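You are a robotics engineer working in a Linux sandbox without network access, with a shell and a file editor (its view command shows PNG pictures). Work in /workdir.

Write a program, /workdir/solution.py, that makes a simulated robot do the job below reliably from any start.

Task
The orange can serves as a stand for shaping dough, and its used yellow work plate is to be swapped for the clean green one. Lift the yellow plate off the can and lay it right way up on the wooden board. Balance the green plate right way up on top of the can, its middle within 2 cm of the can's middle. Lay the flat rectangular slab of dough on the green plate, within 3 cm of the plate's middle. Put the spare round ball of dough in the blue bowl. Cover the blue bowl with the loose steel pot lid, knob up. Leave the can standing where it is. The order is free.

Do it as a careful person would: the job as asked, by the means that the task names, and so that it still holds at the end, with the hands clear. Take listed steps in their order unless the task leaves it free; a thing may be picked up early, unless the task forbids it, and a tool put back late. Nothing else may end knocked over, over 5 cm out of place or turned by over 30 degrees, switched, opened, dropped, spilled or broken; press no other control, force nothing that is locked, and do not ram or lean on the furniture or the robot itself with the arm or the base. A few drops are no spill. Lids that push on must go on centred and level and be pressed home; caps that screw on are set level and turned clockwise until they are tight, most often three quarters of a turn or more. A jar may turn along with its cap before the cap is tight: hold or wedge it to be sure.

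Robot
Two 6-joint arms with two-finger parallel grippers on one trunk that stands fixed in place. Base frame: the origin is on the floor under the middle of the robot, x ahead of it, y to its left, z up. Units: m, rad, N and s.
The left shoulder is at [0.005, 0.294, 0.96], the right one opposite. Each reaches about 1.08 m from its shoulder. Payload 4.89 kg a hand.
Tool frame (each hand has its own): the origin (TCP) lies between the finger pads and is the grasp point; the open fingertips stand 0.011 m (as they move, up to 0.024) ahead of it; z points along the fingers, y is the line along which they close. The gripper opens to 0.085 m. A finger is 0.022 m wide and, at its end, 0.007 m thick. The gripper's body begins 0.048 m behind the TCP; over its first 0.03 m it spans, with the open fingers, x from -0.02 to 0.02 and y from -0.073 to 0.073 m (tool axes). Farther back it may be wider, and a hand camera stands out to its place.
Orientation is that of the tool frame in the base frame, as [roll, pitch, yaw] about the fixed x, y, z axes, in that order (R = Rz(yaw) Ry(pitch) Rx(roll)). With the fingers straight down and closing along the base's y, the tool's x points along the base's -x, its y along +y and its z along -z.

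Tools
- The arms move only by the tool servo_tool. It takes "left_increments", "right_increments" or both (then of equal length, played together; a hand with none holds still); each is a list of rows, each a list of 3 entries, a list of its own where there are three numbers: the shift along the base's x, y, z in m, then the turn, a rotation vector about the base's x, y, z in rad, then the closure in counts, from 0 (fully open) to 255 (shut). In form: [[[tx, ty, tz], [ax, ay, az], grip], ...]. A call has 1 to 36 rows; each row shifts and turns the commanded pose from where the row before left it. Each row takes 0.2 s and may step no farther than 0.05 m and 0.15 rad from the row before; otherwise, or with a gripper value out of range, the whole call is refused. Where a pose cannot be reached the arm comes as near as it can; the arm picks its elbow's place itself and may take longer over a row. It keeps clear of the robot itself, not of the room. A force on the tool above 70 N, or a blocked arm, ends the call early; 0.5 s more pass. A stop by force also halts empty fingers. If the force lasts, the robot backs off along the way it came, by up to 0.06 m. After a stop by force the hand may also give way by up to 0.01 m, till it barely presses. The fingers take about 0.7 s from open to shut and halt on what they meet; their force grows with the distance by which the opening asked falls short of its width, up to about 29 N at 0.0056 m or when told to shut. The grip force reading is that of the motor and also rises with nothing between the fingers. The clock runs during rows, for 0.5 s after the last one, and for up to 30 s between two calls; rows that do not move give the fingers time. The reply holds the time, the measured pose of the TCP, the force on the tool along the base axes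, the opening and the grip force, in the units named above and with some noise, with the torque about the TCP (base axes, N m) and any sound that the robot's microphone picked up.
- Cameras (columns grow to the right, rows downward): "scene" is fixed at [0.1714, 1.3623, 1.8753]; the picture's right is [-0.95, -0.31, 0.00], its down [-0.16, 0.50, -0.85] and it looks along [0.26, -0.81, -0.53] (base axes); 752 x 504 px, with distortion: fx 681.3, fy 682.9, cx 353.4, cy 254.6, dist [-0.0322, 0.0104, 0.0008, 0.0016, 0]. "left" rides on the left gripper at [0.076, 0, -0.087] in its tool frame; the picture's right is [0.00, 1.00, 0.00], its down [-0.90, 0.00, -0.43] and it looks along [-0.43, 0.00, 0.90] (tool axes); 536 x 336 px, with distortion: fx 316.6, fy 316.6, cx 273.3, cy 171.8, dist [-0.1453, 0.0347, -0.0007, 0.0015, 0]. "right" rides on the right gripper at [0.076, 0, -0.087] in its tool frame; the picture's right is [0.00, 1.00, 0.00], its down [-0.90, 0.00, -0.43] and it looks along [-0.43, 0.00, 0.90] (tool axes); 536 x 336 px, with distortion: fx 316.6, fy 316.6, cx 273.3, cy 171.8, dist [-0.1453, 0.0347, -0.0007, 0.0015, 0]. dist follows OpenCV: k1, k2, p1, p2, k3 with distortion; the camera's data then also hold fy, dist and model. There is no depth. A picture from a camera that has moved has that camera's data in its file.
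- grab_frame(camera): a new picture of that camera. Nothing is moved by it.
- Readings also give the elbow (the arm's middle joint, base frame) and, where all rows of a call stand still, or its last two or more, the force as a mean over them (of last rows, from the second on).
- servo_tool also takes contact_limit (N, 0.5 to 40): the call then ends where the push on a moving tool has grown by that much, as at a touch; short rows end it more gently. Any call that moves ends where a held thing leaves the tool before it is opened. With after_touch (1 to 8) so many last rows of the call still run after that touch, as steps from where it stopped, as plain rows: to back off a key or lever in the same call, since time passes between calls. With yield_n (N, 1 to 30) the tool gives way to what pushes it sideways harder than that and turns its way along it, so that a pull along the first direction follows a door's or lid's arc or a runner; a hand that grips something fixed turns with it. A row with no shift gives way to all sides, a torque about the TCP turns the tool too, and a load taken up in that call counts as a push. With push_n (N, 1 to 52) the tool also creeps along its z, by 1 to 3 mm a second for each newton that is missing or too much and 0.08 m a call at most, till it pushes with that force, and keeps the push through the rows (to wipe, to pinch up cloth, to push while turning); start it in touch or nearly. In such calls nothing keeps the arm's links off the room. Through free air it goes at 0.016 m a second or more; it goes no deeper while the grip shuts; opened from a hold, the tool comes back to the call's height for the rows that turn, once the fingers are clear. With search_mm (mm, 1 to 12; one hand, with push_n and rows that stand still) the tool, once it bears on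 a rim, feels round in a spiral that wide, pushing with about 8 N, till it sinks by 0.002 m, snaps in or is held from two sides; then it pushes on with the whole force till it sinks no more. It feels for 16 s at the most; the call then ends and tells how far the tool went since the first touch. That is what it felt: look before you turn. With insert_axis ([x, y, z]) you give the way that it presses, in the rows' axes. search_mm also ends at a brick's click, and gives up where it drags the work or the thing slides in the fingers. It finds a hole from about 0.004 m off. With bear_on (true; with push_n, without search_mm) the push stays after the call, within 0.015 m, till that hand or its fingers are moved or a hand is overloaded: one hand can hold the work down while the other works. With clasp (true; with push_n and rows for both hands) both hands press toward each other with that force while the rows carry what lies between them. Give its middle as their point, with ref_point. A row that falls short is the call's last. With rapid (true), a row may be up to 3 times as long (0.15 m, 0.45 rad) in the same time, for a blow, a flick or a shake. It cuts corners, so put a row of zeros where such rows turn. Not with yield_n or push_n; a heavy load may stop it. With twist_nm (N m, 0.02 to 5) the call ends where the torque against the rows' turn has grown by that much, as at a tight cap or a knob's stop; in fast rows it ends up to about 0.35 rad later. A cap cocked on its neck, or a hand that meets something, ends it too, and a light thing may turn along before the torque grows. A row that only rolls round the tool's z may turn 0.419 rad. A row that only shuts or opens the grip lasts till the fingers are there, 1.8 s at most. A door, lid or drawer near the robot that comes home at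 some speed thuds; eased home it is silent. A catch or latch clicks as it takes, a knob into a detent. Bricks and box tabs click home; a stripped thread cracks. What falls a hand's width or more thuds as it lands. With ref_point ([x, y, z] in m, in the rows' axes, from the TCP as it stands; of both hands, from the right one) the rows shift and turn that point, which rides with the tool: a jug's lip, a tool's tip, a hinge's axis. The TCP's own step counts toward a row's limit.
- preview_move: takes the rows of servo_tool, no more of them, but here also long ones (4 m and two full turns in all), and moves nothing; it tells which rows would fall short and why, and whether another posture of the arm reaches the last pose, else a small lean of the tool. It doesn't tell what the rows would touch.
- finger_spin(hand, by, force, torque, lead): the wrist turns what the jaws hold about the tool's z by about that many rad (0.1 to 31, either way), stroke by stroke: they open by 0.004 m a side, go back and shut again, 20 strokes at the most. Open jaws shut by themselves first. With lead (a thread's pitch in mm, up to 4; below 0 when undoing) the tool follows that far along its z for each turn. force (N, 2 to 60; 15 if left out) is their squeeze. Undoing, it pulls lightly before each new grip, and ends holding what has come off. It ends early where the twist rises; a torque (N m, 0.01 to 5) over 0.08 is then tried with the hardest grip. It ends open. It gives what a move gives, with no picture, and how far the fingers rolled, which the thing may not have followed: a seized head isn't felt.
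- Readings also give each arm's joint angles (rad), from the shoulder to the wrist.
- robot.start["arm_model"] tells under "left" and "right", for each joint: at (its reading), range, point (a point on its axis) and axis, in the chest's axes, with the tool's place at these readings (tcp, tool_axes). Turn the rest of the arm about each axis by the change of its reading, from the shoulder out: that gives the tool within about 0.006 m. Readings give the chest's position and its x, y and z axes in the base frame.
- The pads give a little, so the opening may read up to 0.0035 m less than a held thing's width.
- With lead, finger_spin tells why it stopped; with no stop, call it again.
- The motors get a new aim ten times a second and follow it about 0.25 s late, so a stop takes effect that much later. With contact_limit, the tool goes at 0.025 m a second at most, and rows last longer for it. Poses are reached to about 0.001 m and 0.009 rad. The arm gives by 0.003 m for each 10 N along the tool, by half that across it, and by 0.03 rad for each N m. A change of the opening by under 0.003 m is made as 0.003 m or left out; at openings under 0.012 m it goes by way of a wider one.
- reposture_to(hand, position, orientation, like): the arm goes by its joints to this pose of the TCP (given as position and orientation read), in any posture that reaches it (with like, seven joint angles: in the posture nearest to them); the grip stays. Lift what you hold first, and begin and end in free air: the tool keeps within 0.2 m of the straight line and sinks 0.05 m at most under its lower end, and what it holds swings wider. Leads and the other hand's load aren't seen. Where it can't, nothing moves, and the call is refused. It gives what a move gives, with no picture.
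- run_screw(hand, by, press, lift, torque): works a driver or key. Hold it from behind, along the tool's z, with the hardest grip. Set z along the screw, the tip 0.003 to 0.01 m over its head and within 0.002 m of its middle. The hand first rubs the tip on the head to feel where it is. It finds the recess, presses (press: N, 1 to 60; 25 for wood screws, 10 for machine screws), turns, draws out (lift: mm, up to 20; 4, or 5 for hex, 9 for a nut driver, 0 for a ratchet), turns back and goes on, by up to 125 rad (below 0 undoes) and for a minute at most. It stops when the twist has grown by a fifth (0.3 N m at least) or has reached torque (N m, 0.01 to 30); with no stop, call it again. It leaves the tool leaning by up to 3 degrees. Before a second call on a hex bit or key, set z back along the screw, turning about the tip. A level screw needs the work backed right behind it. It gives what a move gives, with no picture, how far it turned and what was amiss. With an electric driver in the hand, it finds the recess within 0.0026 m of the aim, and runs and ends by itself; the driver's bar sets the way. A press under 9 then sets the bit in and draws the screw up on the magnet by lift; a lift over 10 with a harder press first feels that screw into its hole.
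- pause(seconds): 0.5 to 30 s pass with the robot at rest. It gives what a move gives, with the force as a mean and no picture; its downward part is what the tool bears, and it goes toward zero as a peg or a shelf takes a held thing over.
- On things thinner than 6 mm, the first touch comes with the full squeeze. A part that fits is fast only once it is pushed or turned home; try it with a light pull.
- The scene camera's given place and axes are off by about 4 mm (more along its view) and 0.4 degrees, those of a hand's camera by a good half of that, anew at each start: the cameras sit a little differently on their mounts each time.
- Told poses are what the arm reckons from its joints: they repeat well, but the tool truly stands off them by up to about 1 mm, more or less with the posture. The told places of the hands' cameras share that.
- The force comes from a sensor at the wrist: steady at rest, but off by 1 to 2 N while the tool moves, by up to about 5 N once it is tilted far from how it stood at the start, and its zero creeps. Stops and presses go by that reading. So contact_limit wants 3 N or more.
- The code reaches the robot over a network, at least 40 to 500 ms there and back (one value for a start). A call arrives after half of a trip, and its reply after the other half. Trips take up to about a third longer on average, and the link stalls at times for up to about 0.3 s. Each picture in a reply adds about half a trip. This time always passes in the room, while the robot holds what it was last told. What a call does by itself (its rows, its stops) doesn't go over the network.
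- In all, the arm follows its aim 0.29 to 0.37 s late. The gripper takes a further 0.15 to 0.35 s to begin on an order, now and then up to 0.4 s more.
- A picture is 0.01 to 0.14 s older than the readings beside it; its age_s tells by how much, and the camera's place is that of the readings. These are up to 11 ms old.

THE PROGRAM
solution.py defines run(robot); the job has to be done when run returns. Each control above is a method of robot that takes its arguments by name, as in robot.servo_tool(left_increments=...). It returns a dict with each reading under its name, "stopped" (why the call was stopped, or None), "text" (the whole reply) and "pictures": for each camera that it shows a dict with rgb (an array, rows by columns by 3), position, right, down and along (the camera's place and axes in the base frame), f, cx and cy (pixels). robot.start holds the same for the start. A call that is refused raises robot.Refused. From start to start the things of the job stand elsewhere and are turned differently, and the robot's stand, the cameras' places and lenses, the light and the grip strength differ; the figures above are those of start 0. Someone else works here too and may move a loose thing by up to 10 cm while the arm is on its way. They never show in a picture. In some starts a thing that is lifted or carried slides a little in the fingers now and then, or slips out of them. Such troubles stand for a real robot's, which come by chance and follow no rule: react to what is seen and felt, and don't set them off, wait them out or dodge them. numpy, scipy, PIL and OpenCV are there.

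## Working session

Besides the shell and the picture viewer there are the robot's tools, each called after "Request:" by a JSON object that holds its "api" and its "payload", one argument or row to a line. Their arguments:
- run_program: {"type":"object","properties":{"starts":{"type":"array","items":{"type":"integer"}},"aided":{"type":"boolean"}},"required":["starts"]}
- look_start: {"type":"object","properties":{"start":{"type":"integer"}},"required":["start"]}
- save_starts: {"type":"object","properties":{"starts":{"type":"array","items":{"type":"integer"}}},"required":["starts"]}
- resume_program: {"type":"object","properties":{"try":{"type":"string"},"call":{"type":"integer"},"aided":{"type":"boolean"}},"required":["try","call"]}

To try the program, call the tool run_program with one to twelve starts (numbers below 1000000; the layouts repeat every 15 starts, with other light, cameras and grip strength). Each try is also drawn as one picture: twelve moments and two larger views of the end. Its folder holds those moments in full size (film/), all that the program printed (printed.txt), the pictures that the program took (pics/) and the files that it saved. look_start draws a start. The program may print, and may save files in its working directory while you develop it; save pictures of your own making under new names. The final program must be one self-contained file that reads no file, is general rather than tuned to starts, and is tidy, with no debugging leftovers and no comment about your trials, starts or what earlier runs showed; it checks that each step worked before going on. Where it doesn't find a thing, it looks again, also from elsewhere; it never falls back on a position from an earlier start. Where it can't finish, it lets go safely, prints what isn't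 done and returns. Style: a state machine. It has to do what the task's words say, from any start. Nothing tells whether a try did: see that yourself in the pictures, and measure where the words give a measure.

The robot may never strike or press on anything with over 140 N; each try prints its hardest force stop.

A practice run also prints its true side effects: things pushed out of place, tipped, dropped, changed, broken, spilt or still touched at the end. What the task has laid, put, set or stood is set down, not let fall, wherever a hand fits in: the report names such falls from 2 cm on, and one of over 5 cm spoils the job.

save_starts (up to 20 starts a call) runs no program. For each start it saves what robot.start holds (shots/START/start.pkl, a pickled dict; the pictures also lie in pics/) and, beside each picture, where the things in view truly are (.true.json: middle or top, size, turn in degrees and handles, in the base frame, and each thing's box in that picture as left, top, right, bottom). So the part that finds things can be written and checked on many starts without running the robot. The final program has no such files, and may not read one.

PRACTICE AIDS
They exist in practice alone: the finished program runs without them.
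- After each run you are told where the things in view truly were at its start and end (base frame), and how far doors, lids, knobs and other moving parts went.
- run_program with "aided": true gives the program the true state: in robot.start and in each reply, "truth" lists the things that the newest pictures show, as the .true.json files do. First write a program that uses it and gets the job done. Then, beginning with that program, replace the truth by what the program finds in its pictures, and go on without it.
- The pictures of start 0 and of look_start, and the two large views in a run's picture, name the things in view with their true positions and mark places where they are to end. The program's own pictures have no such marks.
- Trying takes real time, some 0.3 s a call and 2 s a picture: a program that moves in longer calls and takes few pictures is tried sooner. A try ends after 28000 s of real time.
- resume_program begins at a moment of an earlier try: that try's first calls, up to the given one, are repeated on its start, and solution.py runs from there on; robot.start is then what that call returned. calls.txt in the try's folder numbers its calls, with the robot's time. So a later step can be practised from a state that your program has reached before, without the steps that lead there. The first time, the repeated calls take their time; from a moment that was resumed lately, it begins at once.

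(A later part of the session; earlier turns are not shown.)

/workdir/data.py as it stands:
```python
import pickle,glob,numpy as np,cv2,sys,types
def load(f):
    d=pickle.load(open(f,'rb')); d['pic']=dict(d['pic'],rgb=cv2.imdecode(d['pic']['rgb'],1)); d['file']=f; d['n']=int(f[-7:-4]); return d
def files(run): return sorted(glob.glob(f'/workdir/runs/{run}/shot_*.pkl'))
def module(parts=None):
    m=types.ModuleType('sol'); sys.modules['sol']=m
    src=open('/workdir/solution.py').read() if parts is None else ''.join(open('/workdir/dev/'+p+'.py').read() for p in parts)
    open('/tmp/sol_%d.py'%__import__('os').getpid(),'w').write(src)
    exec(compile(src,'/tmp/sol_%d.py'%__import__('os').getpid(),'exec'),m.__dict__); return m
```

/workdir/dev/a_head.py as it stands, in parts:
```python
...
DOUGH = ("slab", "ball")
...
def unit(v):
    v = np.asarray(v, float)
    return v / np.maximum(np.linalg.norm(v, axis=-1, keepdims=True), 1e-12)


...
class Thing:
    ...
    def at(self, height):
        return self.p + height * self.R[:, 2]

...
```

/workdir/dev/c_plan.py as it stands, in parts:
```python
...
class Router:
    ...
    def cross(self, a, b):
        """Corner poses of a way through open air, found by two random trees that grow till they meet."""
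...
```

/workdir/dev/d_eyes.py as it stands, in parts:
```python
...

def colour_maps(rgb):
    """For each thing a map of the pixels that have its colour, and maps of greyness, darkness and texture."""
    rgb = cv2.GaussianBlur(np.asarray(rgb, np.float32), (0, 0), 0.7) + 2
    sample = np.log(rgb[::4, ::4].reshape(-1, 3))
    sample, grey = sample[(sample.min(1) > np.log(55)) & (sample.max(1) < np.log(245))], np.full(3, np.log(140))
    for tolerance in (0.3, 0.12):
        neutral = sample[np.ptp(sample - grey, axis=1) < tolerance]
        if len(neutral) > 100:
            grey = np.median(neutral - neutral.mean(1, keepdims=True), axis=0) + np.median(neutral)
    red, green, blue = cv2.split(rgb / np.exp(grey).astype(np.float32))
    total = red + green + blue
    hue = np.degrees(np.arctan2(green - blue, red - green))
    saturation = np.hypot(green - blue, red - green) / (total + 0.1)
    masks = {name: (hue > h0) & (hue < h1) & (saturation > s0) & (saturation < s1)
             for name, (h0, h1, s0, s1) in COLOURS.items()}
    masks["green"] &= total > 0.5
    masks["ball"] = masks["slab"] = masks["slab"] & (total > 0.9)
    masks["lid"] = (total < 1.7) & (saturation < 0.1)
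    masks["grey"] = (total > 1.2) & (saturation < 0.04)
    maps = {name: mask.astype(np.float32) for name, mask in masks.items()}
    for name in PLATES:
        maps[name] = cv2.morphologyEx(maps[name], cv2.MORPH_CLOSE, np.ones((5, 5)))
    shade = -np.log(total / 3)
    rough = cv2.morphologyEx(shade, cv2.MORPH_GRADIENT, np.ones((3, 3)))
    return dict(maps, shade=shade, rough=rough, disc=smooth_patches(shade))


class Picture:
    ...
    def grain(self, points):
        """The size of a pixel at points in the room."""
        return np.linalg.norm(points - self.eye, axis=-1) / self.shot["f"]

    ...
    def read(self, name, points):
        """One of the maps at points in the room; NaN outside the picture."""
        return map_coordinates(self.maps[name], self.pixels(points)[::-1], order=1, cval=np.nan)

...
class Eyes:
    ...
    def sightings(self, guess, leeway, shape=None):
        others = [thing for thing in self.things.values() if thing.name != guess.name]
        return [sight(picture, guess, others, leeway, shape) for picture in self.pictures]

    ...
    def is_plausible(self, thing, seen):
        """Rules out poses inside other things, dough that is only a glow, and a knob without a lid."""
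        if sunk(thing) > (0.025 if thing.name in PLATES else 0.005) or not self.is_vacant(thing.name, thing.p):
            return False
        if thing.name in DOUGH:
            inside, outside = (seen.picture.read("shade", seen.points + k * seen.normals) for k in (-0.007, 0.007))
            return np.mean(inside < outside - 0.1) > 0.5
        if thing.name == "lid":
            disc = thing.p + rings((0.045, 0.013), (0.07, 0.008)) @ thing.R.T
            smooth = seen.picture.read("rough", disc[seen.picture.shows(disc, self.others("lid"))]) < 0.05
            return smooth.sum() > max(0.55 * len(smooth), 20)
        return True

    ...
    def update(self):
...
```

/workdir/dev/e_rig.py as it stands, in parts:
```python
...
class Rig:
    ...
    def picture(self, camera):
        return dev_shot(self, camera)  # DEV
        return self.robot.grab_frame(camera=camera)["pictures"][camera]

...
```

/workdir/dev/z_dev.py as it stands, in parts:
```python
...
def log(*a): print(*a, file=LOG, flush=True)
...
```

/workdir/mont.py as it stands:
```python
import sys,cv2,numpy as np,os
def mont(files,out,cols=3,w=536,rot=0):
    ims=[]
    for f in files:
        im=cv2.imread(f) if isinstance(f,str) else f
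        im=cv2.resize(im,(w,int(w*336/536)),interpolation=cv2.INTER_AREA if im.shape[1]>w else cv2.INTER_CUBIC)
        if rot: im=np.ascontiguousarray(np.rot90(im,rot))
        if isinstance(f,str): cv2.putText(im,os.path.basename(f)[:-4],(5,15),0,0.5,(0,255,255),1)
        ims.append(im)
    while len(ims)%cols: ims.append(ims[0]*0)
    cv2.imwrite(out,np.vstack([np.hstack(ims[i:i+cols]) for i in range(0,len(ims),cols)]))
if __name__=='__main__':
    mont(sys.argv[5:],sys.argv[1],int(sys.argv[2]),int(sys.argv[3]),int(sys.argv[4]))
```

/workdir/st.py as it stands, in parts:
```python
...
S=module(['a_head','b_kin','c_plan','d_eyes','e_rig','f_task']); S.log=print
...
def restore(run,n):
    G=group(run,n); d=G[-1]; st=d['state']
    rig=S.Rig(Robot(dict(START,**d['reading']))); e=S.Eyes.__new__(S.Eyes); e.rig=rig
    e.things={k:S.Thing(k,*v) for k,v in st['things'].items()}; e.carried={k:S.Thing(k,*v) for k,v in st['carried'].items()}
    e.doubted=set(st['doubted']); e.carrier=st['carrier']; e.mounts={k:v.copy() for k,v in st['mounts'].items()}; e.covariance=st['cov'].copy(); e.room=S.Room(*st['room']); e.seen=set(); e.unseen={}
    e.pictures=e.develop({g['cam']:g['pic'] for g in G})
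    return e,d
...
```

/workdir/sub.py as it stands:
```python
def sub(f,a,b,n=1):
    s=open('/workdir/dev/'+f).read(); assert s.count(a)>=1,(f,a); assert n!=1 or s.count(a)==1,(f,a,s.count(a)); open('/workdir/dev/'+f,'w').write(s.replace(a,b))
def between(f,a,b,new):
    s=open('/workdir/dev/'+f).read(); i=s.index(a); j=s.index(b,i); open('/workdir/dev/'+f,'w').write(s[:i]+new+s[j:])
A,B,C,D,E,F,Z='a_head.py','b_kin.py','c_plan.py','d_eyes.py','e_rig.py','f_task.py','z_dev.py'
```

```bash
cd /workdir && cat dev/e_rig.py dev/z_dev.py && cat dev/b_kin.py
```

```text
# ---------------------------------------------------------------- the robot

class Setback(Exception):
    """A step did not go as planned."""


def paced(p, R, pace):
    """One pose a row along a path, easing in and out. `pace` (m a row) is one value or one for each pose."""
    spin = Rotation.from_matrix(R[1:] @ R[:-1].transpose(0, 2, 1)).magnitude()
    length = np.maximum(np.linalg.norm(np.diff(p, axis=0), axis=1), 0.3 * spin) + 1e-9
    gone = np.cumsum(length)
    pace = np.minimum(np.broadcast_to(pace, len(p))[1:], 0.008 + 0.5 * np.minimum(gone - length, gone[-1] - gone))
    clock = np.concatenate([[0], np.cumsum(length / pace)])
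    ticks = np.linspace(0, clock[-1], int(np.ceil(clock[-1])) + 1)[1:]
    points = np.column_stack([np.interp(ticks, clock, p[:, k]) for k in range(3)])
    return points, Slerp(clock, Rotation.from_matrix(R))(ticks).as_matrix()


class Rig:
    """The robot's controls in terms of poses, with its latest readings."""

    def __init__(self, robot):
        self.robot = robot
        self.reading = dict(robot.start)
        chest = np.array(self.reading["chest position"])
        self.arms = {hand: Arm(hand, self.reading["arm_model"][hand], chest) for hand in HANDS}
        self.asked = {hand: self.width(hand) for hand in HANDS}

    def pose(self, hand):
        return (np.array(self.reading[f"{hand}_position"]),
                Rotation.from_euler("xyz", self.reading[f"{hand}_orientation"]).as_matrix())

    def width(self, hand):
        return self.reading[f"{hand}_grip_width"]

    def squeeze(self, hand):
        return self.reading[f"{hand}_finger_force"]

    def mean_squeeze(self, hand):
        forces = []
        for _ in range(3):
            self.pause()
            forces.append(self.squeeze(hand))
        return np.mean(forces)

    def hull(self, hand, fingers=False):
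        return self.arms[hand].hull(*self.pose(hand), self.width(hand), fingers)

    def picture(self, camera):
        return dev_shot(self, camera)  # DEV
        return self.robot.grab_frame(camera=camera)["pictures"][camera]

    def pause(self):
        self.reading.update(self.robot.pause(seconds=0.5))

    def play(self, hand, points, frames, **guards):
        """Moves through poses, one row each. Returns why it stopped early, or None."""
        closure = int(np.clip(round(255 * (1 - self.asked[hand] / FULL_OPEN)), 0, 255))
        p, R = self.pose(hand)
        shifts = np.diff(np.vstack([p, points]), axis=0)
        frames = np.concatenate([R[None], frames])
        turns = Rotation.from_matrix(frames[1:] @ frames[:-1].transpose(0, 2, 1)).as_rotvec()
        rows = [[shift.tolist(), spin.tolist(), closure] for shift, spin in zip(shifts, turns)]
        for first in range(0, len(rows), 36):
            reply = self.robot.servo_tool(**{f"{hand}_increments": rows[first:first + 36]}, **guards)
            self.reading.update(reply)
            if reply["stopped"]:
                return reply["stopped"]
        return None

    def straight(self, hand, p, R, pace, **guards):
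        return self.play(hand, *paced(*glide(self.pose(hand), (p, R)), pace), **guards)

    def open_to(self, hand, width, shift=0 * UP):
        """Sets the opening, shifting the tool meanwhile, and waits for the fingers."""
        self.asked[hand] = width
        p, R = self.pose(hand)
        rows = 4 if shift.any() else 1
        return self.play(hand, np.tile(p + shift, (rows, 1)), np.tile(R, (rows, 1, 1)))



import pickle, time
LOG = open('log.txt', 'w')
def log(*a): print(*a, file=LOG, flush=True)
NAMES={'fruit plate':'yellow','bread plate':'green','peach can':'can','soup bowl':'bowl','pot lid':'lid','wooden board':'board','dough slab':'slab','dough ball':'ball'}
HEIGHT={'yellow':PLATE_H,'green':PLATE_H,'can':CAN_H,'bowl':BOWL_H,'lid':LID_H,'board':BOARD[2],'slab':SLAB[2],'ball':BALL_H}
DEV=dict(n=0,raw={},job=None,first=1)
def dev_save(rig,cam,pic,truth):
    DEV['n']+=1
    for t in truth or ():
        if t['name'] in NAMES: DEV['raw'][NAMES[t['name']]]=dict(t,at=DEV['n'])
    pic=dict(pic); pic['rgb']=cv2.imencode('.png',np.ascontiguousarray(pic['rgb']))[1]
    e=DEV['job']
    state=e and dict(things={n:(t.p,t.R) for n,t in e.things.items()},doubted=set(e.doubted),carried={n:(t.p,t.R) for n,t in e.carried.items()},carrier=e.carrier,mounts={k:v.copy() for k,v in e.mounts.items()},cov=e.covariance.astype('f8'),room=(e.room.front,e.room.wall))
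    pickle.dump(dict(cam=cam,pic=pic,truth=dict(DEV['raw']),reading={k:v for k,v in rig.reading.items() if k not in('pictures','truth','text','arm_model')},state=state),open('shot_%03d.pkl'%DEV['n'],'wb'))
def dev_shot(rig,cam):
    r=rig.robot.grab_frame(camera=cam); dev_save(rig,cam,r['pictures'][cam],r.get('truth')); return r['pictures'][cam]
_update=Eyes.update
def dev_update(self):
    if DEV['job'] is None:
        DEV['job']=self
        for cam,pic in self.rig.reading['pictures'].items(): dev_save(self.rig,cam,pic,self.rig.reading.get('truth'))
    t0=time.process_time(); _update(self); o='  look %d %s %.1fs'%(DEV['n'],''.join(p.camera[0] for p in self.pictures),time.process_time()-t0)
    for n in SHAPES:
        t=DEV['raw'].get(n); fresh=t and t['at']>=DEV['first']
        if n not in self.things: o+=' %s:--'%n[:3]; continue
        e=t and fresh and '%.0f'%(1e3*np.linalg.norm(self.things[n].at(HEIGHT[n]/2)-t['centre']))
        o+=' %s:%s%s%s'%(n[:3],e or '','?' if n in self.doubted else '+' if n in self.seen else '.','h(%s)'%(t and t['tilt']) if n in self.carried else '')
    log(o); DEV['first']=DEV['n']+1
Eyes.update=dev_update
_run=run
def run(robot):
    _run(robot)
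    for n,t in DEV['job'].things.items(): log('END',n,t.at(HEIGHT[n]/2).round(4),'yaw %.0f tilt %.0f'%(np.degrees(t.yaw),np.degrees(t.tilt)))

# ---------------------------------------------------------------- arms and clearance

def fingertip(width):
    """How far the fingertips stand ahead of the TCP at an opening."""
    return np.sqrt(0.0575 ** 2 - (width / 2 - 0.0055) ** 2) - 0.0331


def hand_spheres(width):
    """Spheres (x, y, z, r) that cover the fingers and then the rest of the hand."""
    half, tip = width / 2, fingertip(width)
    swing = np.arccos((half - 0.0055) / 0.0575) - np.radians(50)
    knuckle = np.array([0.0306 + 0.0317 * np.cos(swing - 0.12), -0.083 + 0.0317 * np.sin(swing - 0.12)])
    joint = np.array([half + 0.0257, tip - 0.0505])
    pads = [(x, s * (half + 0.0035), tip - back, 0.0035) for s in (1, -1)
            for x in (-0.008, 0.0, 0.008) for back in (0.003, 0.012, 0.022)]
    links = [(half + 0.009, tip - 0.035, 0.007), (half + 0.014, tip - 0.045, 0.009),
             (*joint, 0.008), (*(joint + knuckle) / 2, 0.008), (*knuckle, 0.010)]
    body = [(x, s * y, z, r) for s in (1, -1) for x in (-0.011, 0.011) for y, z, r in links]
    body += [(0, y, -0.068, 0.021) for y in (-0.022, 0, 0.022)]
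    body += [(0, 0, z, 0.042) for z in (-0.11, -0.14, -0.17, -0.205, -0.242, -0.27)]
    body += [(-0.043, y, z, 0.019) for y in (-0.012, 0.012) for z in (-0.09, -0.11)]
    body += [(0.083, y, -0.102, 0.022) for y in (-0.012, 0.012)] + [(0.055, 0, -0.115, 0.012)]
    return np.array(pads), np.array(body)


UPPER_ARM = 5    # spheres on the upper arm


class Arm:
    """Closed-form kinematics of one arm in its elbow-up posture, for batches of poses."""

    def __init__(self, hand, model, chest):
        point, axis = np.array(model["point"]), np.array(model["axis"])
        self.hand = hand
        self.side = 1 if hand == "left" else -1
        self.base = point[0] + chest
        self.limits = np.delete(np.array(model["range"]), 2, axis=0)
        across = unit(axis[1])

        def in_plane(v):
            return float(np.linalg.norm(v - (v @ across) * across))

        self.upper = in_plane(point[3] - point[1])
        self.fore = in_plane(point[4] - point[3])
        self.offset = abs((point[5] - point[0]) @ across)
        self.wrist = float((point[6] - point[5]) @ unit(axis[5]) * self.side)
        self.tool = float((model["tcp"] - point[5]) @ np.array(model["tool_axes"][2]))

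    def joints(self, p, R):
        """Joint angles for TCP poses, and how much reach (m) each has to spare."""
        x, z = R[..., 0], R[..., 2]
        d = p - self.tool * z - self.base
        span = np.maximum(np.hypot(d[..., 0], d[..., 1]), self.offset + 1e-6)
        azimuth = np.arctan2(d[..., 1], d[..., 0]) + self.side * np.arcsin(self.offset / span)
        out, across = heading(azimuth), heading(azimuth + np.pi / 2)
        pitch = np.arctan2(-z[..., 2], dot(z, out))
        link = np.sin(pitch)[..., None] * out + np.cos(pitch)[..., None] * UP
        d = d - self.wrist * link
        ahead, high = dot(d, out), d[..., 2]
        reach = np.hypot(ahead, high)
        elbow = np.arccos(np.clip((reach ** 2 - self.upper ** 2 - self.fore ** 2)
                                  / (2 * self.upper * self.fore), -1, 1))
        shoulder = np.arctan2(ahead, high) - np.arctan2(self.fore * np.sin(elbow),
                                                        self.upper + self.fore * np.cos(elbow))
        q = np.stack([-self.side * azimuth, shoulder, elbow, shoulder + elbow - pitch + np.pi / 2,
                      np.arccos(np.clip(-self.side * dot(z, across), -1, 1)),
                      np.arctan2(self.side * dot(z, np.cross(link, x)), -dot(link, x))], -1)
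        return q, self.upper + self.fore - reach

    def chain(self, q):
        """Elbow and wrist in the arm's plane, the wrist's link, and the plane's inward normal."""
        azimuth = -self.side * q[..., 0]
        out = heading(azimuth)

        def leaning(angle):
            return np.sin(angle)[..., None] * out + np.cos(angle)[..., None] * UP

        elbow = self.base + self.upper * leaning(q[..., 1])
        wrist = elbow + self.fore * leaning(q[..., 1] + q[..., 2])
        link = leaning(q[..., 1] + q[..., 2] - q[..., 3] + np.pi / 2)
        return elbow, wrist, link, -self.side * heading(azimuth + np.pi / 2)

    def pose(self, q):
        _, wrist, link, inward = self.chain(q)
        bend, roll = q[..., 4:5], q[..., 5:6]
        z = np.sin(bend) * self.side * np.cross(link, inward) + np.cos(bend) * inward
        x = -np.cos(roll) * link + self.side * np.sin(roll) * np.cross(z, link)
        p = wrist + self.offset * inward + self.wrist * link + self.tool * z
        return p, np.stack([x, np.cross(z, x), z], -1)

    def hull(self, p, R, width, fingers=False):
        """Spheres (x, y, z, r) that cover the whole arm and hand at one pose, with or without the pads."""
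        centres, radii = self.spheres(self.joints(p, R)[0])
        pads, hand = hand_spheres(width)
        if fingers:
            hand = np.vstack([hand, pads + [0, 0, 0, 0.002]])
        return np.vstack([np.column_stack([centres, radii]), np.column_stack([p + hand[:, :3] @ R.T, hand[:, 3]])])

    def spheres(self, q):
        """Centres and radii of spheres on the upper arm, elbow, forearm and wrist."""
        elbow, wrist, link, inward = self.chain(q)
        bend = wrist + self.offset * inward
        parts = [(self.base + t * (elbow - self.base) + 0.138 * inward, 0.062) for t in np.linspace(0, 1, UPPER_ARM)]
        parts += [(elbow + t * inward, 0.06) for t in (0.02, 0.08)]
        parts += [(elbow + t * (wrist - elbow) + 0.007 * inward, 0.042) for t in np.linspace(0.12, 1, 10)]
        parts += [(wrist + t * inward, 0.043) for t in (-0.015, 0.05, 0.09)]
        parts += [(bend + t * link, 0.043) for t in (-0.02, 0.015, 0.055)]
        return np.stack([c for c, _ in parts], -2), np.array([r for _, r in parts])

    def ease(self, q, spare):
        """Above zero where a posture is clear of stretch, joint limits and a straight wrist."""
        to_limit = np.minimum(q - self.limits[:, 0], self.limits[:, 1] - q).min(-1) - 0.07
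        return np.minimum.reduce([3 * (spare - 0.005), 0.3 * to_limit, 0.2 * (np.sin(q[..., 4]) - 0.35)])


def box_distance(points, low, high):
    sides = [np.maximum(a - points[..., k], points[..., k] - b) for k, (a, b) in enumerate(zip(low, high))]
    return np.sqrt(sum(np.maximum(side, 0) ** 2 for side in sides)) + np.minimum(reduce(np.maximum, sides), 0)


def line_distance(points, corners):
    """Distance from points to a polyline."""
    squared = np.inf
    for a, b in zip(corners, corners[1:]):
        offset, span = points - np.asarray(a), np.subtract(b, a)
        offset -= np.clip(offset @ span / (span @ span), 0, 1)[..., None] * span
        squared = np.minimum(squared, dot(offset, offset))
    return np.sqrt(squared)


def sphere_distance(points, centres, radii):
    squared = (dot(points, points)[..., None] - 2 * points @ np.swapaxes(centres, -1, -2)
               + dot(centres, centres)[..., None, :])
    return (np.sqrt(np.maximum(squared, 0)) - radii).min(-1)


PROFILES = {  # polylines (radius, height) of turned shapes, and half their wall
    "plate": ([(0, 0.003), (PLATE_FOOT_R, 0.003), (PLATE_R - 0.002, PLATE_H - 0.002)], 0.0025),
    "bowl": ([(0, 0.003), (BOWL_FOOT_R, 0.003), (0.05, 0.014), (0.059, 0.031), (BOWL_R - 0.002, BOWL_H - 0.003)], 0.003),
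    "lid": ([(LID_R - 0.002, 0.002), (0, 0.021), (0, 0.04), (KNOB_R - 0.004, 0.04)], 0.004),
}


def thing_distance(thing, points):
    local = (points - thing.p) @ thing.R
    if thing.name in ("board", "slab"):
        size = BOARD if thing.name == "board" else SLAB
        return box_distance(local, size * [-0.5, -0.5, 0], size * [0.5, 0.5, 1])
    section = np.stack([np.hypot(local[..., 0], local[..., 1]), local[..., 2]], -1)
    if thing.name == "can":
        return box_distance(section, (-CAN_R, 0), (CAN_R, CAN_H))
    if thing.name == "ball":
        core = BALL_R - BALL_H / 2
        return box_distance(section, (-core, BALL_H / 2), (core, BALL_H / 2)) - BALL_H / 2
    line, wall = PROFILES["plate" if thing.name in PLATES else thing.name]
    return line_distance(section, line) - wall


def thing_spheres(name):
    """Spheres that cover a carried thing, in its own frame."""
    def ring(radius, height, r, n):
        return [(*(radius * heading(a)[:2]), height, r) for a in np.arange(n) * 2 * np.pi / n]

    if name in PLATES:
        return np.array(ring(PLATE_R - 0.004, PLATE_H - 0.004, 0.004, 28) + ring(0.064, 0.012, 0.004, 16)
                        + ring(PLATE_FOOT_R - 0.004, 0.004, 0.004, 10))
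    if name == "lid":
        return np.array(ring(LID_R - 0.004, 0.004, 0.004, 28) + ring(0.05, 0.012, 0.004, 12))
    if name == "slab":
        return np.array([(x, y, 0.009, 0.009) for x in np.linspace(-0.032, 0.032, 5) for y in (-0.017, 0.017)])
    return np.array(ring(BALL_R - BALL_H / 2, BALL_H / 2, BALL_H / 2, 4))


# Fixed furniture and clutter as boxes (low, high), measured from the corner in which the
# counter's front edge meets the side wall.
FAR = 3.0
COUNTER = ((0, -FAR, -FAR), (FAR, FAR, 0))
FITTINGS = (
    ((-0.045, -FAR, -FAR), (0.01, FAR, -0.05)),     # cupboard handles
    ((-0.005, -FAR, -FAR), (FAR, 0, FAR)),          # side wall and oven tower
    ((0.02, -FAR, -FAR), (FAR, 0.022, UPSTAND_H)),
    ((-0.085, -FAR, -0.1), (0, -0.03, 0.33)),       # oven handle and what hangs on it
    ((0.095, -FAR, 0.24), (0.44, 0.05, 0.55)),      # strainers
    ((0.485, 0.10, 0.19), (FAR, 0.80, 0.42)),       # utensils at the back
    ((0.58, -FAR, -FAR), (FAR, FAR, FAR)),          # back wall
    ((0.10, 0.79, -FAR), (FAR, FAR, 0.012)),        # hob
    ((0.10, 0.825, -FAR), (FAR, FAR, 0.05)),        # pan supports
    ((0.33, 0.80, -FAR), (FAR, FAR, 0.32)),         # kettles
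    ((0.10, -FAR, 0.66), (FAR, FAR, FAR)),          # wall cupboards and hood
)
CLUTTER = (  # a radius and the line that it is swept along
    (0.085, (0.507, 0.416, 0.04), (0.507, 0.416, 0.06)),        # jar
    (0.056, (0.507, 0.416, 0.06), (0.507, 0.416, 0.14)),
    (0.056, (0.493, 0.250, 0.0), (0.493, 0.250, 0.13)),         # pot of wooden spoons
    (0.030, (0.45, 0.24, 0.16), (0.388, 0.232, 0.272)),
    (0.010, (0.486, 0.422, 0.328), (0.416, 0.374, 0.338), (0.43, 0.336, 0.272), (0.48, 0.29, 0.17)),
    (0.062, (0.478, 0.665, 0.0), (0.478, 0.665, 0.115)),        # caddy and its spatulas
    (0.006, (0.44, 0.601, 0.231), (0.416, 0.571, 0.286), (0.353, 0.561, 0.257), (0.377, 0.582, 0.197),
     (0.417, 0.608, 0.193), (0.47, 0.655, 0.13)),
    (0.010, (0.44, 0.665, 0.15), (0.369, 0.677, 0.252), (0.359, 0.739, 0.237), (0.44, 0.70, 0.15)),
)
TRUNK = (((-0.3, -0.7, 0), (0.19, 0.7, 0.80)), ((-0.3, -0.1, 0), (0.03, 0.1, 1.8)))


class Space:
    """What one arm has to keep clear of: the room, the things and the other arm."""

    def __init__(self, arm, room, things, other):
        self.arm, self.room, self.things, self.other = arm, room, list(things), other

    def without(self, *names):
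        return Space(self.arm, self.room, [t for t in self.things if t.name not in names], self.other)

    def distance(self, points, exempt=0, touch=()):
        """Distance from points (..., n, 3) to the nearest fitting or thing.

        The first `exempt` points ignore what is named in `touch`, which may include "counter".
        """
        local = points - self.room.corner
        fixed = [box_distance(local, low, high) for low, high in FITTINGS]
        fixed += [line_distance(local, line) - radius for radius, *line in CLUTTER]
        named = {thing.name: thing_distance(thing, points) for thing in self.things}
        named["counter"] = box_distance(local, *COUNTER)
        for name in named.keys() & set(touch):
            named[name][..., :exempt] = FAR
        return np.minimum.reduce(fixed + list(named.values()))

    def robot_distance(self, points):
        d = np.minimum(*(box_distance(points, low, high) for low, high in TRUNK))
        return np.minimum(d, sphere_distance(points, self.other[:, :3], self.other[:, 3]) - 0.02)

    def clearance(self, p, R, width, load=None, touch=()):
        """The least gap (m) at each pose; below zero where it collides or is out of reach.

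        `load` holds spheres of a carried thing in the tool frame. The finger pads and the
        load may touch what is named in `touch`.
        """
        q, spare = self.arm.joints(p, R)
        gap = self.arm.ease(q, spare)
        live = gap > 0
        p, R, q = p[live], R[live], q[live]
        pads, body = hand_spheres(width)
        if load is not None:
            pads = np.vstack([pads, load])
        hand = np.vstack([pads, body])
        links, link_radii = self.arm.spheres(q)
        points = np.concatenate([p[:, None] + hand[:, :3] @ R.transpose(0, 2, 1), links[:, ::-1]], 1)
        radii = np.concatenate([hand[:, 3], link_radii[::-1] + 0.008])
        moving, outer = slice(0, -UPPER_ARM - 2, 2), slice(0, len(hand), 2)
        gaps = [self.distance(points, len(pads), touch) - radii,
                self.robot_distance(points[:, moving]) - radii[moving],
                sphere_distance(points[:, outer], links[:, :3], link_radii[:3]) - radii[outer] - 0.018]
        gap[live] = np.minimum.reduce([gap[live]] + [g.min(-1) for g in gaps])
        return gap
```

```bash
cd /workdir && cat sm.sh && ls runs | tail -15 && sed -n 288,312p dev/d_eyes.py
```

```text
#!/bin/sh
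# compact digest of a run's logs
for d in runs/$1_start*; do echo "== $d: $(grep -c 'STATE grasp' $d/log.txt) grasps, $(grep -c 'STATE seek' $d/log.txt) seeks, $(grep -c 'STATE nudge' $d/log.txt) nudges; $(awk '/plan (slab|ball)/{n=$2} /squeeze/{printf "%s %.1f>%.1f/%s ", n, $2*1000,$3*1000,$4}' $d/log.txt)"; done
016_start8
017_start7
018_start7
019_start7
020_start7
021_start10
021_start105
021_start107
021_start12
021_start13
021_start14
021_start4
021_start7
021_start8
021_start9
def sunk(thing):
    """How far a pose would put a thing into the counter."""
    return max(COUNTER_TOP - (thing.p + SHAPES[thing.name] @ thing.R.T)[:, 2].min(), 0)


def surfaced(thing, eye):
    """A thing drawn out of the counter along the line of sight."""
    return replace(thing, p=thing.p + (eye - thing.p) * sunk(thing) / (eye - thing.p)[2])


class Eyes:
    """A Kalman filter over the poses of the things and the errors of the cameras' mounts."""

    def __init__(self, rig):
        self.rig = rig
        self.things = {}        # last known poses
        self.doubted = set()    # things that have since been missed there
        self.seen = set()       # things that the newest look has confirmed
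        self.carried = {}       # things that move with a hand, in its tool frame; the held one first
        self.carrier = None
        self.unseen = {}        # for each missing thing, the places that no picture has shown since
        self.mounts = {camera: np.zeros(6) for camera in MOUNTS}
        self.covariance = block_diag(*MOUNTS.values(), *[LYING] * len(SHAPES))
        self.pictures = self.develop(rig.reading["pictures"])
        self.room = measure_room(self.pictures)
```

```bash
cd /workdir && grep -n "STATE release ('ball'" runs/021_start8/log.txt; awk '/STATE set_down \(.ball/{f=1} f{print; n++} n>26{exit}' runs/021_start8/log.txt | cut -c1-200; cat st.py
```

```text
145:STATE release ('ball', 'right') 210.8
STATE set_down ('ball', 'right') 204.5
  down err [ 0.0003 -0.0005 -0.0081] F [0.4, -0.2, 1.6] w 0.0484 None
  look 78 lr 0.1s yel:2+ gre:1+ can:1+ bow:1+ boa:1+ lid:1+ bal:3+h(21) sla:2+
  hold ball [-0.0008 -0.0036  0.0235] tilt 31.8 seen True w 0.0484 ff 3.3
STATE release ('ball', 'right') 210.8
  look 80 lr 0.3s yel:2+ gre:1+ can:1+ bow:1+ boa:1+ lid:1+ bal:3? sla:2+
STATE choose ('ball', 'right') 214.7
STATE seek ('ball', 'right') 214.7
  seek ball [ 0.718 -0.258  0.907]
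  travel right [ 0.676 -0.23   1.071] legs [(17, 0.014)]
    found ball [0.723 0.007 1.04 ] adrift 0.96 [('l', 0.87, 0.97), ('s', 0.92, 1.0)]
  look 83 lrs 0.9s yel:2+ gre:1+ can:1+ bow:1+ boa:1+ lid:1+ bal:268+ sla:1+
STATE choose ('ball', 'right') 217.6
STATE reach ('ball', 'left') 217.6
  travel right [ 0.348 -0.215  1.278] legs [(123, 0.0391)]
    rrt 0
  travel left [0.686 0.007 1.203] legs [(151, 0.031), (40, 0.0241)]
  look 85 lr 0.2s yel:1+ gre:1+ can:1+ bow:1+ boa:1+ lid:1. bal:267+ sla:1+
  travel left [ 0.722 -0.022  1.09 ] legs [(176, 0.0243)]
  plan ball left score -0.0023 w 0.072 p [ 0.7223 -0.0215  1.0404] z [-0.  0. -1.] y [-0.94 -0.34  0.  ]
  look 87 lr 0.2s yel:0+ gre:1+ can:1+ bow:1+ boa:1+ lid:1+ bal:270+ sla:0+
STATE grasp ('ball', 'left') 248.6
  at grasp err [ 0.0006 -0.0005  0.0003] None
  look 89 lr 0.1s yel:0+ gre:1+ can:1+ bow:1+ boa:1+ lid:1. bal:270+ sla:1+
    squeeze 0.0473 0.0476 1.2
    squeeze 0.0443 0.0452 2.4
    squeeze 0.0426 0.0428 4.5
"""restore Eyes from a dev shot and redo the look.  python3 st.py out run:n:name[:cams] ..."""
import sys,pickle,numpy as np,cv2
from data import *
from mont import mont
S=module(['a_head','b_kin','c_plan','d_eyes','e_rig','f_task']); S.log=print
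H={'yellow':S.PLATE_H,'green':S.PLATE_H,'can':S.CAN_H,'bowl':S.BOWL_H,'lid':S.LID_H,'board':S.BOARD[2],'slab':S.SLAB[2],'ball':S.BALL_H}
START=pickle.load(open('/workdir/shots/0/start.pkl','rb'))
class Robot:
    Refused=RuntimeError
    def __init__(s,st): s.start=st
def group(run,n):
    """the shots of the look that ends with shot n"""
    G=[load(f'/workdir/runs/{run}/shot_{n:03d}.pkl')]
    while n>1:
        n-=1; d=load(f'/workdir/runs/{run}/shot_{n:03d}.pkl')
        if d['reading']['time']!=G[0]['reading']['time'] or d['cam'] in [g['cam'] for g in G] or not np.array_equal(d['state']['cov'],G[0]['state']['cov']): break
        G.insert(0,d)
    return G
def restore(run,n):
    G=group(run,n); d=G[-1]; st=d['state']
    rig=S.Rig(Robot(dict(START,**d['reading']))); e=S.Eyes.__new__(S.Eyes); e.rig=rig
    e.things={k:S.Thing(k,*v) for k,v in st['things'].items()}; e.carried={k:S.Thing(k,*v) for k,v in st['carried'].items()}
    e.doubted=set(st['doubted']); e.carrier=st['carrier']; e.mounts={k:v.copy() for k,v in st['mounts'].items()}; e.covariance=st['cov'].copy(); e.room=S.Room(*st['room']); e.seen=set(); e.unseen={}
    e.pictures=e.develop({g['cam']:g['pic'] for g in G})
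    return e,d
def true(d,name):
    t=d['truth'][name]; return S.Thing(name,np.array(t['centre'])-H[name]/2*S.UP,S.turn(np.radians(t['yaw'])*S.UP))
def draw(pic,e,name,scale=1.25):
    im=np.ascontiguousarray(pic.shot['rgb'][...,::-1]); m=pic.maps[name]>0.5
    if name!='lid': im[m&~cv2.erode(m.astype('u1'),np.ones((3,3))).astype(bool)]=(255,0,255)
    im=cv2.resize(im,None,fx=scale,fy=scale)
    for t in e.things.values():
        P,n=S.outline(t,pic.eye,S.squashed(e.carried[t.name],e.rig.width(e.carrier)) if t.name in e.carried else S.SHAPES[t.name]); sh=pic.shows(P,e.others(t.name)); out=S.find_edges(pic,t.name,P,n,0.003)
        if t.name!=name: P,sh,out=P[::3],sh[::3],out[::3]
        for u,v,s,o in zip(*pic.pixels(P),sh,out):
            cv2.circle(im,(int((u+.5)*scale),int((v+.5)*scale)),1+(t.name==name),((0,255,0) if np.isfinite(o) else (0,0,255)) if s else (255,128,0),-1)
    return im
if __name__=='__main__':
    ims=[]
    for a in sys.argv[2:]:
        run,n,name,cams=(a.split(':')+['lrs'])[:4]; e,d=restore(run,int(n)); e.update(); t=e.things.get(name)
        if t: print(a,'err',((t.at(H[name]/2)-d['truth'][name]['centre'])*1e3).round(1),'tilt %.0f'%np.degrees(t.tilt),d['truth'][name]['tilt'],'seen',name in e.seen,'doubted',e.doubted,[(s.picture.camera[0],round(s.matched,2),round(float(s.in_view),2)) for s in e.sightings(t,S.JITTER)])
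        for pic in e.pictures:
            if pic.camera[0] in cams:
                im=draw(pic,e,name); cv2.putText(im,a[4:],(5,15),0,0.6,(0,255,255),2); ims.append(im)
    mont(ims,sys.argv[1],2,670)
```

```bash
cd /workdir && python3 st.py view/a.png 021_start8:80:ball:r 021_start8:83:ball:r 021_start8:78:ball:r 021_start8:83:ball:l; awk '/STATE release \(.ball/{f=1} f{print; n++} n>22{exit}' runs/021_start12/log.txt | cut -c1-160
```

```text
021_start8:80:ball:r err [1.9 1.6 1.3] tilt 0 14 seen False doubted {'ball'} [('l', 0.1, 0.38), ('r', 0.45, 1.0)]
    found ball [0.723 0.007 1.04 ] adrift 0.96 [('l', 0.87, 0.97), ('s', 0.92, 1.0)]
021_start8:83:ball:r err [ 12.4 242.8 113.1] tilt 19 14 seen True doubted set() [('l', 0.48, 0.57), ('r', 0.0, 0.0), ('s', 0.5, 0.57)]
021_start8:78:ball:r err [-3.1 -0.4 -1.1] tilt 32 21 seen True doubted set() [('l', 0.23, 0.28), ('r', 0.57, 0.65)]
    found ball [0.723 0.007 1.04 ] adrift 0.96 [('l', 0.87, 0.97), ('s', 0.92, 1.0)]
021_start8:83:ball:l err [ 12.4 242.8 113.1] tilt 19 14 seen True doubted set() [('l', 0.48, 0.57), ('r', 0.0, 0.0), ('s', 0.5, 0.57)]
STATE release ('ball', 'left') 245.4
  look 87 lr 0.3s yel:2+ gre:1+ can:1+ bow:0+ boa:2+ lid:1. bal:1+ sla:1+
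STATE choose ('ball', 'left') 249.6
STATE reach ('lid', 'left') 249.6
  travel left [0.715 0.099 1.084] legs [(21, 0.0254), (67, 0.0238)]
  look 89 lr 0.4s yel:1+ gre:1+ can:1+ bow:0+ boa:1+ lid:1+ bal:1+ sla:0+
  travel left [0.744 0.139 0.999] legs [(28, 0.0201), (12, 0.0241)]
  plan lid left score 0.0149 w 0.055 p [0.7446 0.139  0.9489] z [ 0. -0. -1.] y [ 0.55 -0.84  0.  ]
  look 91 lr 0.8s yel:2+ gre:1+ can:1+ bow:1+ boa:1+ lid:1+ bal:1+ sla:0+
STATE grasp ('lid', 'left') 262.5
  at grasp err [ 0.0002 -0.0003 -0.0003] None
  look 93 lr 0.4s yel:2+ gre:1+ can:1+ bow:1+ boa:1+ lid:1+ bal:1+ sla:0+
    closed 0.0374 32.8
STATE lift ('lid', 'left') 269.7
  lift [-0.004  0.009  0.   ] [0.0006 0.0081]
  look 95 lr 0.4s yel:2+ gre:2+ can:1+ bow:1+ boa:1+ lid:2+h(0) bal:1+ sla:0+
  hold lid [-0.0004  0.0003  0.0492] tilt 0.4 seen True w 0.0374 ff 32.5
STATE choose ('lid', 'left') 271.4
STATE carry ('lid', 'left') 271.4
    rrt 9
  travel left [ 0.551 -0.15   1.037] legs [(14, 0.0078), (11, 0.0085), (5, 0.0093), (18, 0.0104), (53, 0.0254), (12, 0.013)]
  look 97 lr 0.6s yel:1+ gre:2+ can:1+ bow:1+ boa:1+ lid:2+h(0) bal:1+ sla:1+
  hold lid [0.     0.0009 0.0495] tilt 1.1 seen True w 0.0374 ff 32.8
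```

View /workdir/view/a.png

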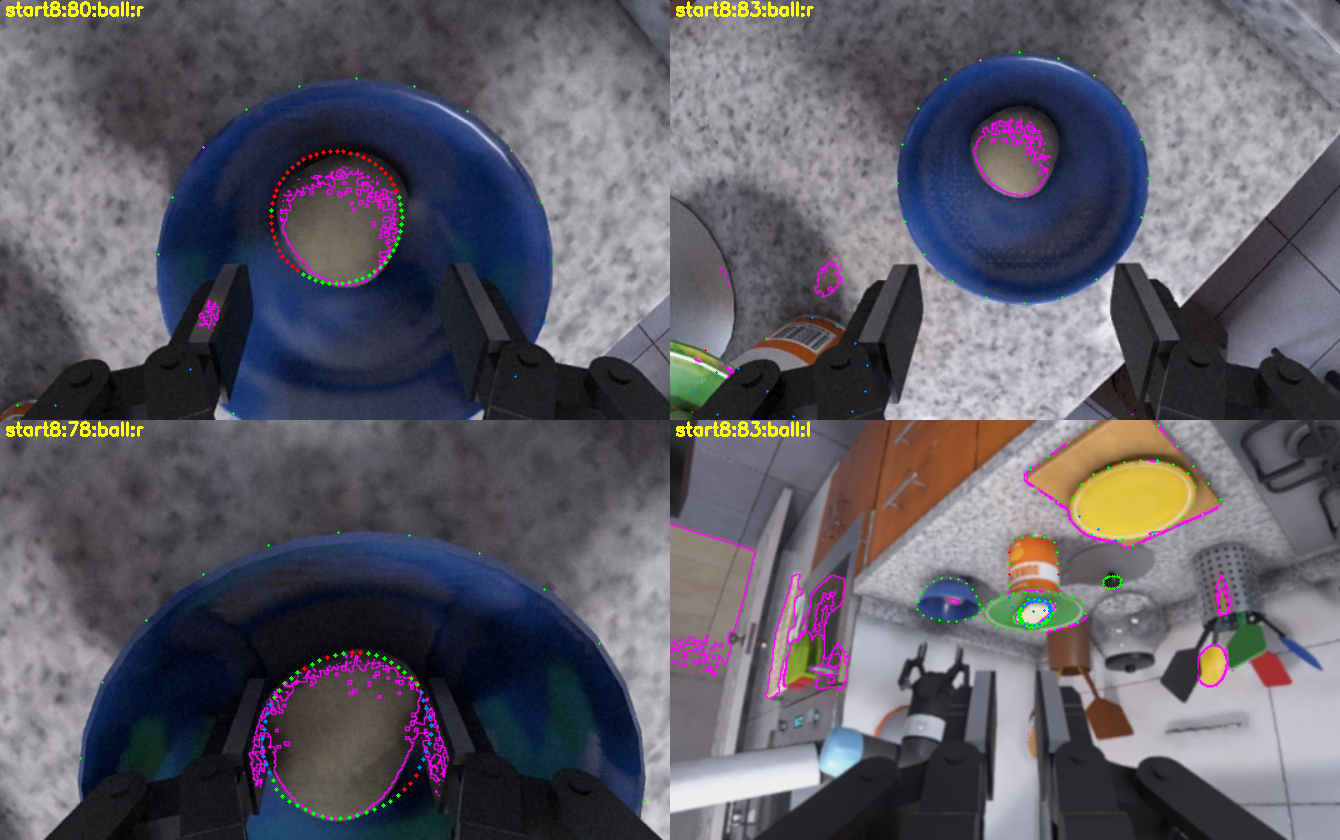

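```bash
cd /workdir && cat > tmp1.py <<'EOF'
from st import *
import inspect
src=inspect.getsource(S.colour_maps) if False else None
def hs(rgb):
    rgb = cv2.GaussianBlur(np.asarray(rgb, np.float32), (0, 0), 0.7) + 2
    sample = np.log(rgb[::4, ::4].reshape(-1, 3))
    sample, grey = sample[(sample.min(1) > np.log(55)) & (sample.max(1) < np.log(245))], np.full(3, np.log(140))
    for tolerance in (0.3, 0.12):
        neutral = sample[np.ptp(sample - grey, axis=1) < tolerance]
        if len(neutral) > 100:
            grey = np.median(neutral - neutral.mean(1, keepdims=True), axis=0) + np.median(neutral)
    red, green, blue = cv2.split(rgb / np.exp(grey).astype(np.float32))
    total = red + green + blue
    return np.degrees(np.arctan2(green - blue, red - green)), np.hypot(green - blue, red - green) / (total + 0.1), total
e,d=restore('021_start8',80)
p=[p for p in e.pictures if p.camera=='right'][0]
h,s,t=hs(p.shot['rgb'])
for r in range(108,150,3): print(r, '%.0f %.3f %.2f'%(h[r,280],s[r,280],t[r,280]))
for c in range(208,236,3): print('c',c, '%.0f %.3f %.2f'%(h[165,c],s[165,c],t[165,c]))
EOF
python3 tmp1.py; for r in runs/02[1]_start* runs/016_start*; do echo $r $(awk '/STATE release \(.ball/{f=1;next} f&&/look/{match($0,/bal:[^ ]*/); printf "%s:%s ", $2, substr($0,RSTART,RLENGTH); n++} n>2{exit}' $r/log.txt); done
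```

```text
108 -95 0.165 0.90
111 -98 0.138 0.85
114 -100 0.116 0.63
117 -86 0.087 0.46
120 -71 0.112 0.31
123 -56 0.036 0.81
126 -55 0.014 0.90
129 -28 0.018 1.14
132 8 0.022 1.37
135 28 0.028 1.70
138 51 0.035 1.82
141 51 0.033 1.82
144 71 0.044 1.94
147 64 0.044 1.99
c 208 -98 0.148 0.98
c 211 -107 0.142 0.91
c 214 -105 0.149 0.86
c 217 -108 0.182 0.73
c 220 -105 0.157 0.66
c 223 114 0.016 1.26
c 226 55 0.027 1.36
c 229 48 0.033 1.45
c 232 67 0.033 1.50
c 235 57 0.037 1.68
runs/021_start10 78:bal:2+ 80:bal:2+ 82:bal:2+
runs/021_start105 76:bal:2+ 78:bal:2+ 80:bal:2+
runs/021_start107 99:bal:2+ 101:bal:3+ 103:bal:3+
runs/021_start12 87:bal:1+ 89:bal:1+ 91:bal:1+
runs/021_start13 96:bal:3+ 98:bal:3+ 100:bal:3+
runs/021_start14 76:bal:2+ 78:bal:2+ 80:bal:1+
runs/021_start4 95:bal:9+ 97:bal:7+ 99:bal:7.
runs/021_start7 76:bal:3+ 78:bal:3+ 80:bal:3+
runs/021_start8 80:bal:3? 83:bal:268+ 85:bal:267+
runs/021_start9 74:bal:2+ 76:bal:2+ 78:bal:2.
runs/016_start1 97:bal:4+ 99:bal:3+ 101:bal:3+
runs/016_start3 96:bal:3+ 98:bal:3+ 100:bal:2+
runs/016_start4 121:bal:4+ 123:bal:3+ 125:bal:3.
runs/016_start6 76:bal:3+ 78:bal:3+ 80:bal:3+
runs/016_start7
runs/016_start8 89:bal:2+ 91:bal:2+ 93:bal:2+
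```

```bash
cd /workdir && cat > tmp2.py <<'EOF'
"""matched share of the ball's outline in the bowl, and on the counter"""
from st import *
import re,glob
S.log=lambda *a:None
for run in sorted(glob.glob('runs/021_start*')+glob.glob('runs/016_start[1346]')):
    L=open(run+'/log.txt').read().split('\n'); run=run[5:]
    i=next((k for k,l in enumerate(L) if l.startswith("STATE release ('ball'")),None)
    j=next((k for k,l in enumerate(L) if l.startswith("STATE reach ('ball'")),None)
    if i is None: continue
    o=run
    for k0,cnt in ((j,2),(i,2)):
        for n in [int(l.split()[1]) for l in L[k0:] if l.startswith('  look')][:cnt]:
            e,d=restore(run,n); e.update(); t=e.things['ball']
            s=max(e.sightings(t,S.JITTER),key=lambda s:s.in_view**2/s.picture.grain(t.p))
            o+='  %d:%s%.2f/%.2f e%.0f'%(n,'+' if 'ball' in e.seen else '?',s.matched,s.in_view,1e3*np.linalg.norm(t.at(S.BALL_H/2)-d['truth']['ball']['centre']))
        o+=' |'
    print(o)
EOF
python3 tmp2.py
cat > tmp3.py <<'EOF'
from sub import *
sub(D,'''def colour_maps(rgb):''','''def enclosed(mask):
    """The pixels that a mask's patches wrap around, without the mask itself."""
    hulls = np.zeros(mask.shape, np.uint8)
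    patches = cv2.morphologyEx(mask.astype(np.uint8), cv2.MORPH_OPEN, np.ones((3, 3)))
    for contour in cv2.findContours(patches, cv2.RETR_EXTERNAL, cv2.CHAIN_APPROX_SIMPLE)[0]:
        cv2.fillConvexPoly(hulls, cv2.convexHull(contour), 1)
    return (hulls > 0) & ~mask


def colour_maps(rgb):''')
sub(D,'''    masks["ball"] = masks["slab"] = masks["slab"] & (total > 0.9)
''','''    masks["slab"] &= total > 0.9
    grey_in_bowl = enclosed((hue < -60) & (saturation > 0.05)) & (total > 0.8) & (saturation < 0.05)
    masks["ball"] = masks["slab"] | (grey_in_bowl & (cv2.blur(masks["slab"].astype(np.float32), (41, 41)) > 0.05))
''')
sub(D,'''            inside, outside = (seen.picture.read("shade", seen.points + k * seen.normals) for k in (-0.007, 0.007))
            return np.mean(inside < outside - 0.1) > 0.5
''','''            eye, middle = seen.picture.eye, thing.at(0.015)
            if any(np.linalg.norm(np.cross(self.things[rival].at(0.015) - eye, unit(middle - eye))) < 0.025
                   for rival in self.seen & set(DOUGH) - {thing.name}):
                return False
            inside, outside = (seen.picture.read("shade", seen.points + k * seen.normals) for k in (-0.007, 0.007))
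            return np.mean(inside < outside - 0.1) > 0.5
''')
sub(D,'''"""Rules out poses inside other things, dough that is only a glow, and a knob without a lid."""''','''"""Rules out poses inside other things, dough that is the other piece or a glow, and a knob without a lid."""''')
EOF
python3 tmp3.py; echo; python3 tmp2.py
```

```text
016_start1  79:+1.00/1.00 e1  81:+1.00/1.00 e1 |  97:+0.65/1.00 e4  99:+0.63/1.00 e3 |
016_start3  80:+1.00/1.00 e1  82:+0.97/1.00 e1 |  96:+0.63/1.00 e3  98:+0.62/0.62 e3 |
016_start4  77:+1.00/1.00 e1  79:+1.00/1.00 e1 |  121:+0.88/1.00 e4  123:+0.25/0.33 e3 |
016_start6  58:+0.93/1.00 e1  60:+1.00/1.00 e1 |  76:+0.62/1.00 e3  78:+0.40/0.50 e3 |
021_start10  62:+1.00/1.00 e1  64:+1.00/1.00 e1 |  78:+0.68/1.00 e2  80:+0.58/0.58 e2 |
021_start105  62:+1.00/1.00 e2  64:+0.98/1.00 e2 |  76:+0.88/1.00 e2  78:+0.55/0.58 e2 |
021_start107  66:+1.00/1.00 e2  68:+1.00/1.00 e2 |  99:+0.67/1.00 e2  101:+0.48/0.55 e3 |
021_start12  71:+0.93/1.00 e2  73:+1.00/1.00 e1 |  87:+1.00/1.00 e1  89:+0.73/0.73 e1 |
021_start13  80:+1.00/1.00 e1  82:+1.00/1.00 e1 |  96:+0.58/1.00 e3  98:+0.50/0.50 e3 |
021_start14  60:+1.00/1.00 e1  62:+1.00/1.00 e0 |  76:+0.65/1.00 e2  78:+0.58/0.65 e2 |
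021_start4  79:+1.00/1.00 e1  81:+1.00/1.00 e1 |  95:+0.30/1.00 e9  97:+0.22/0.30 e7 |
021_start7  58:+0.97/1.00 e2  60:+0.97/1.00 e2 |  76:+0.82/1.00 e3  78:+0.40/0.53 e3 |
021_start8  60:+1.00/1.00 e2  62:+1.00/1.00 e2 |  80:?0.45/1.00 e3  83:+0.50/0.57 e268 |
021_start9  58:+1.00/1.00 e1  60:+1.00/1.00 e1 |  74:+0.67/1.00 e2  76:+0.25/0.32 e2 |

016_start1  79:+1.00/1.00 e1  81:+1.00/1.00 e1 |  97:+0.83/1.00 e3  99:+1.00/1.00 e3 |
016_start3  80:+1.00/1.00 e1  82:+0.97/1.00 e1 |  96:+0.75/1.00 e3  98:+0.63/0.63 e3 |
016_start4  77:+1.00/1.00 e1  79:+1.00/1.00 e1 |  121:+1.00/1.00 e4  123:+0.25/0.33 e3 |
016_start6  58:+0.93/1.00 e1  60:+1.00/1.00 e1 |  76:+0.80/1.00 e2  78:+0.53/0.53 e3 |
021_start10  62:+1.00/1.00 e1  64:+1.00/1.00 e1 |  78:+0.85/1.00 e2  80:+0.55/0.62 e2 |
021_start105  62:+1.00/1.00 e2  64:+0.98/1.00 e2 |  76:+0.95/1.00 e2  78:+0.57/0.62 e2 |
021_start107  66:+1.00/1.00 e2  68:+1.00/1.00 e2 |  99:+1.00/1.00 e2  101:+0.58/0.58 e2 |
021_start12  71:+0.93/1.00 e2  73:+1.00/1.00 e1 |  87:+0.97/1.00 e1  89:+0.70/0.75 e1 |
021_start13  80:+1.00/1.00 e1  82:+1.00/1.00 e1 |  96:+0.95/1.00 e2  98:+0.48/0.53 e3 |
021_start14  60:+1.00/1.00 e1  62:+1.00/1.00 e0 |  76:+0.98/1.00 e1  78:+0.67/0.67 e2 |
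021_start4  79:+1.00/1.00 e1  81:+1.00/1.00 e1 |  95:+0.82/1.00 e2  97:+0.22/0.30 e7 |
021_start7  58:+0.97/1.00 e2  60:+0.97/1.00 e2 |  76:+0.90/1.00 e3  78:+0.52/0.57 e3 |
021_start8  60:+1.00/1.00 e2  62:+1.00/1.00 e2 |  80:+1.00/1.00 e1  83:+1.00/1.00 e2 |
021_start9  58:+1.00/1.00 e1  60:+1.00/1.00 e1 |  74:+0.90/1.00 e1  76:+0.25/0.32 e2 |
```

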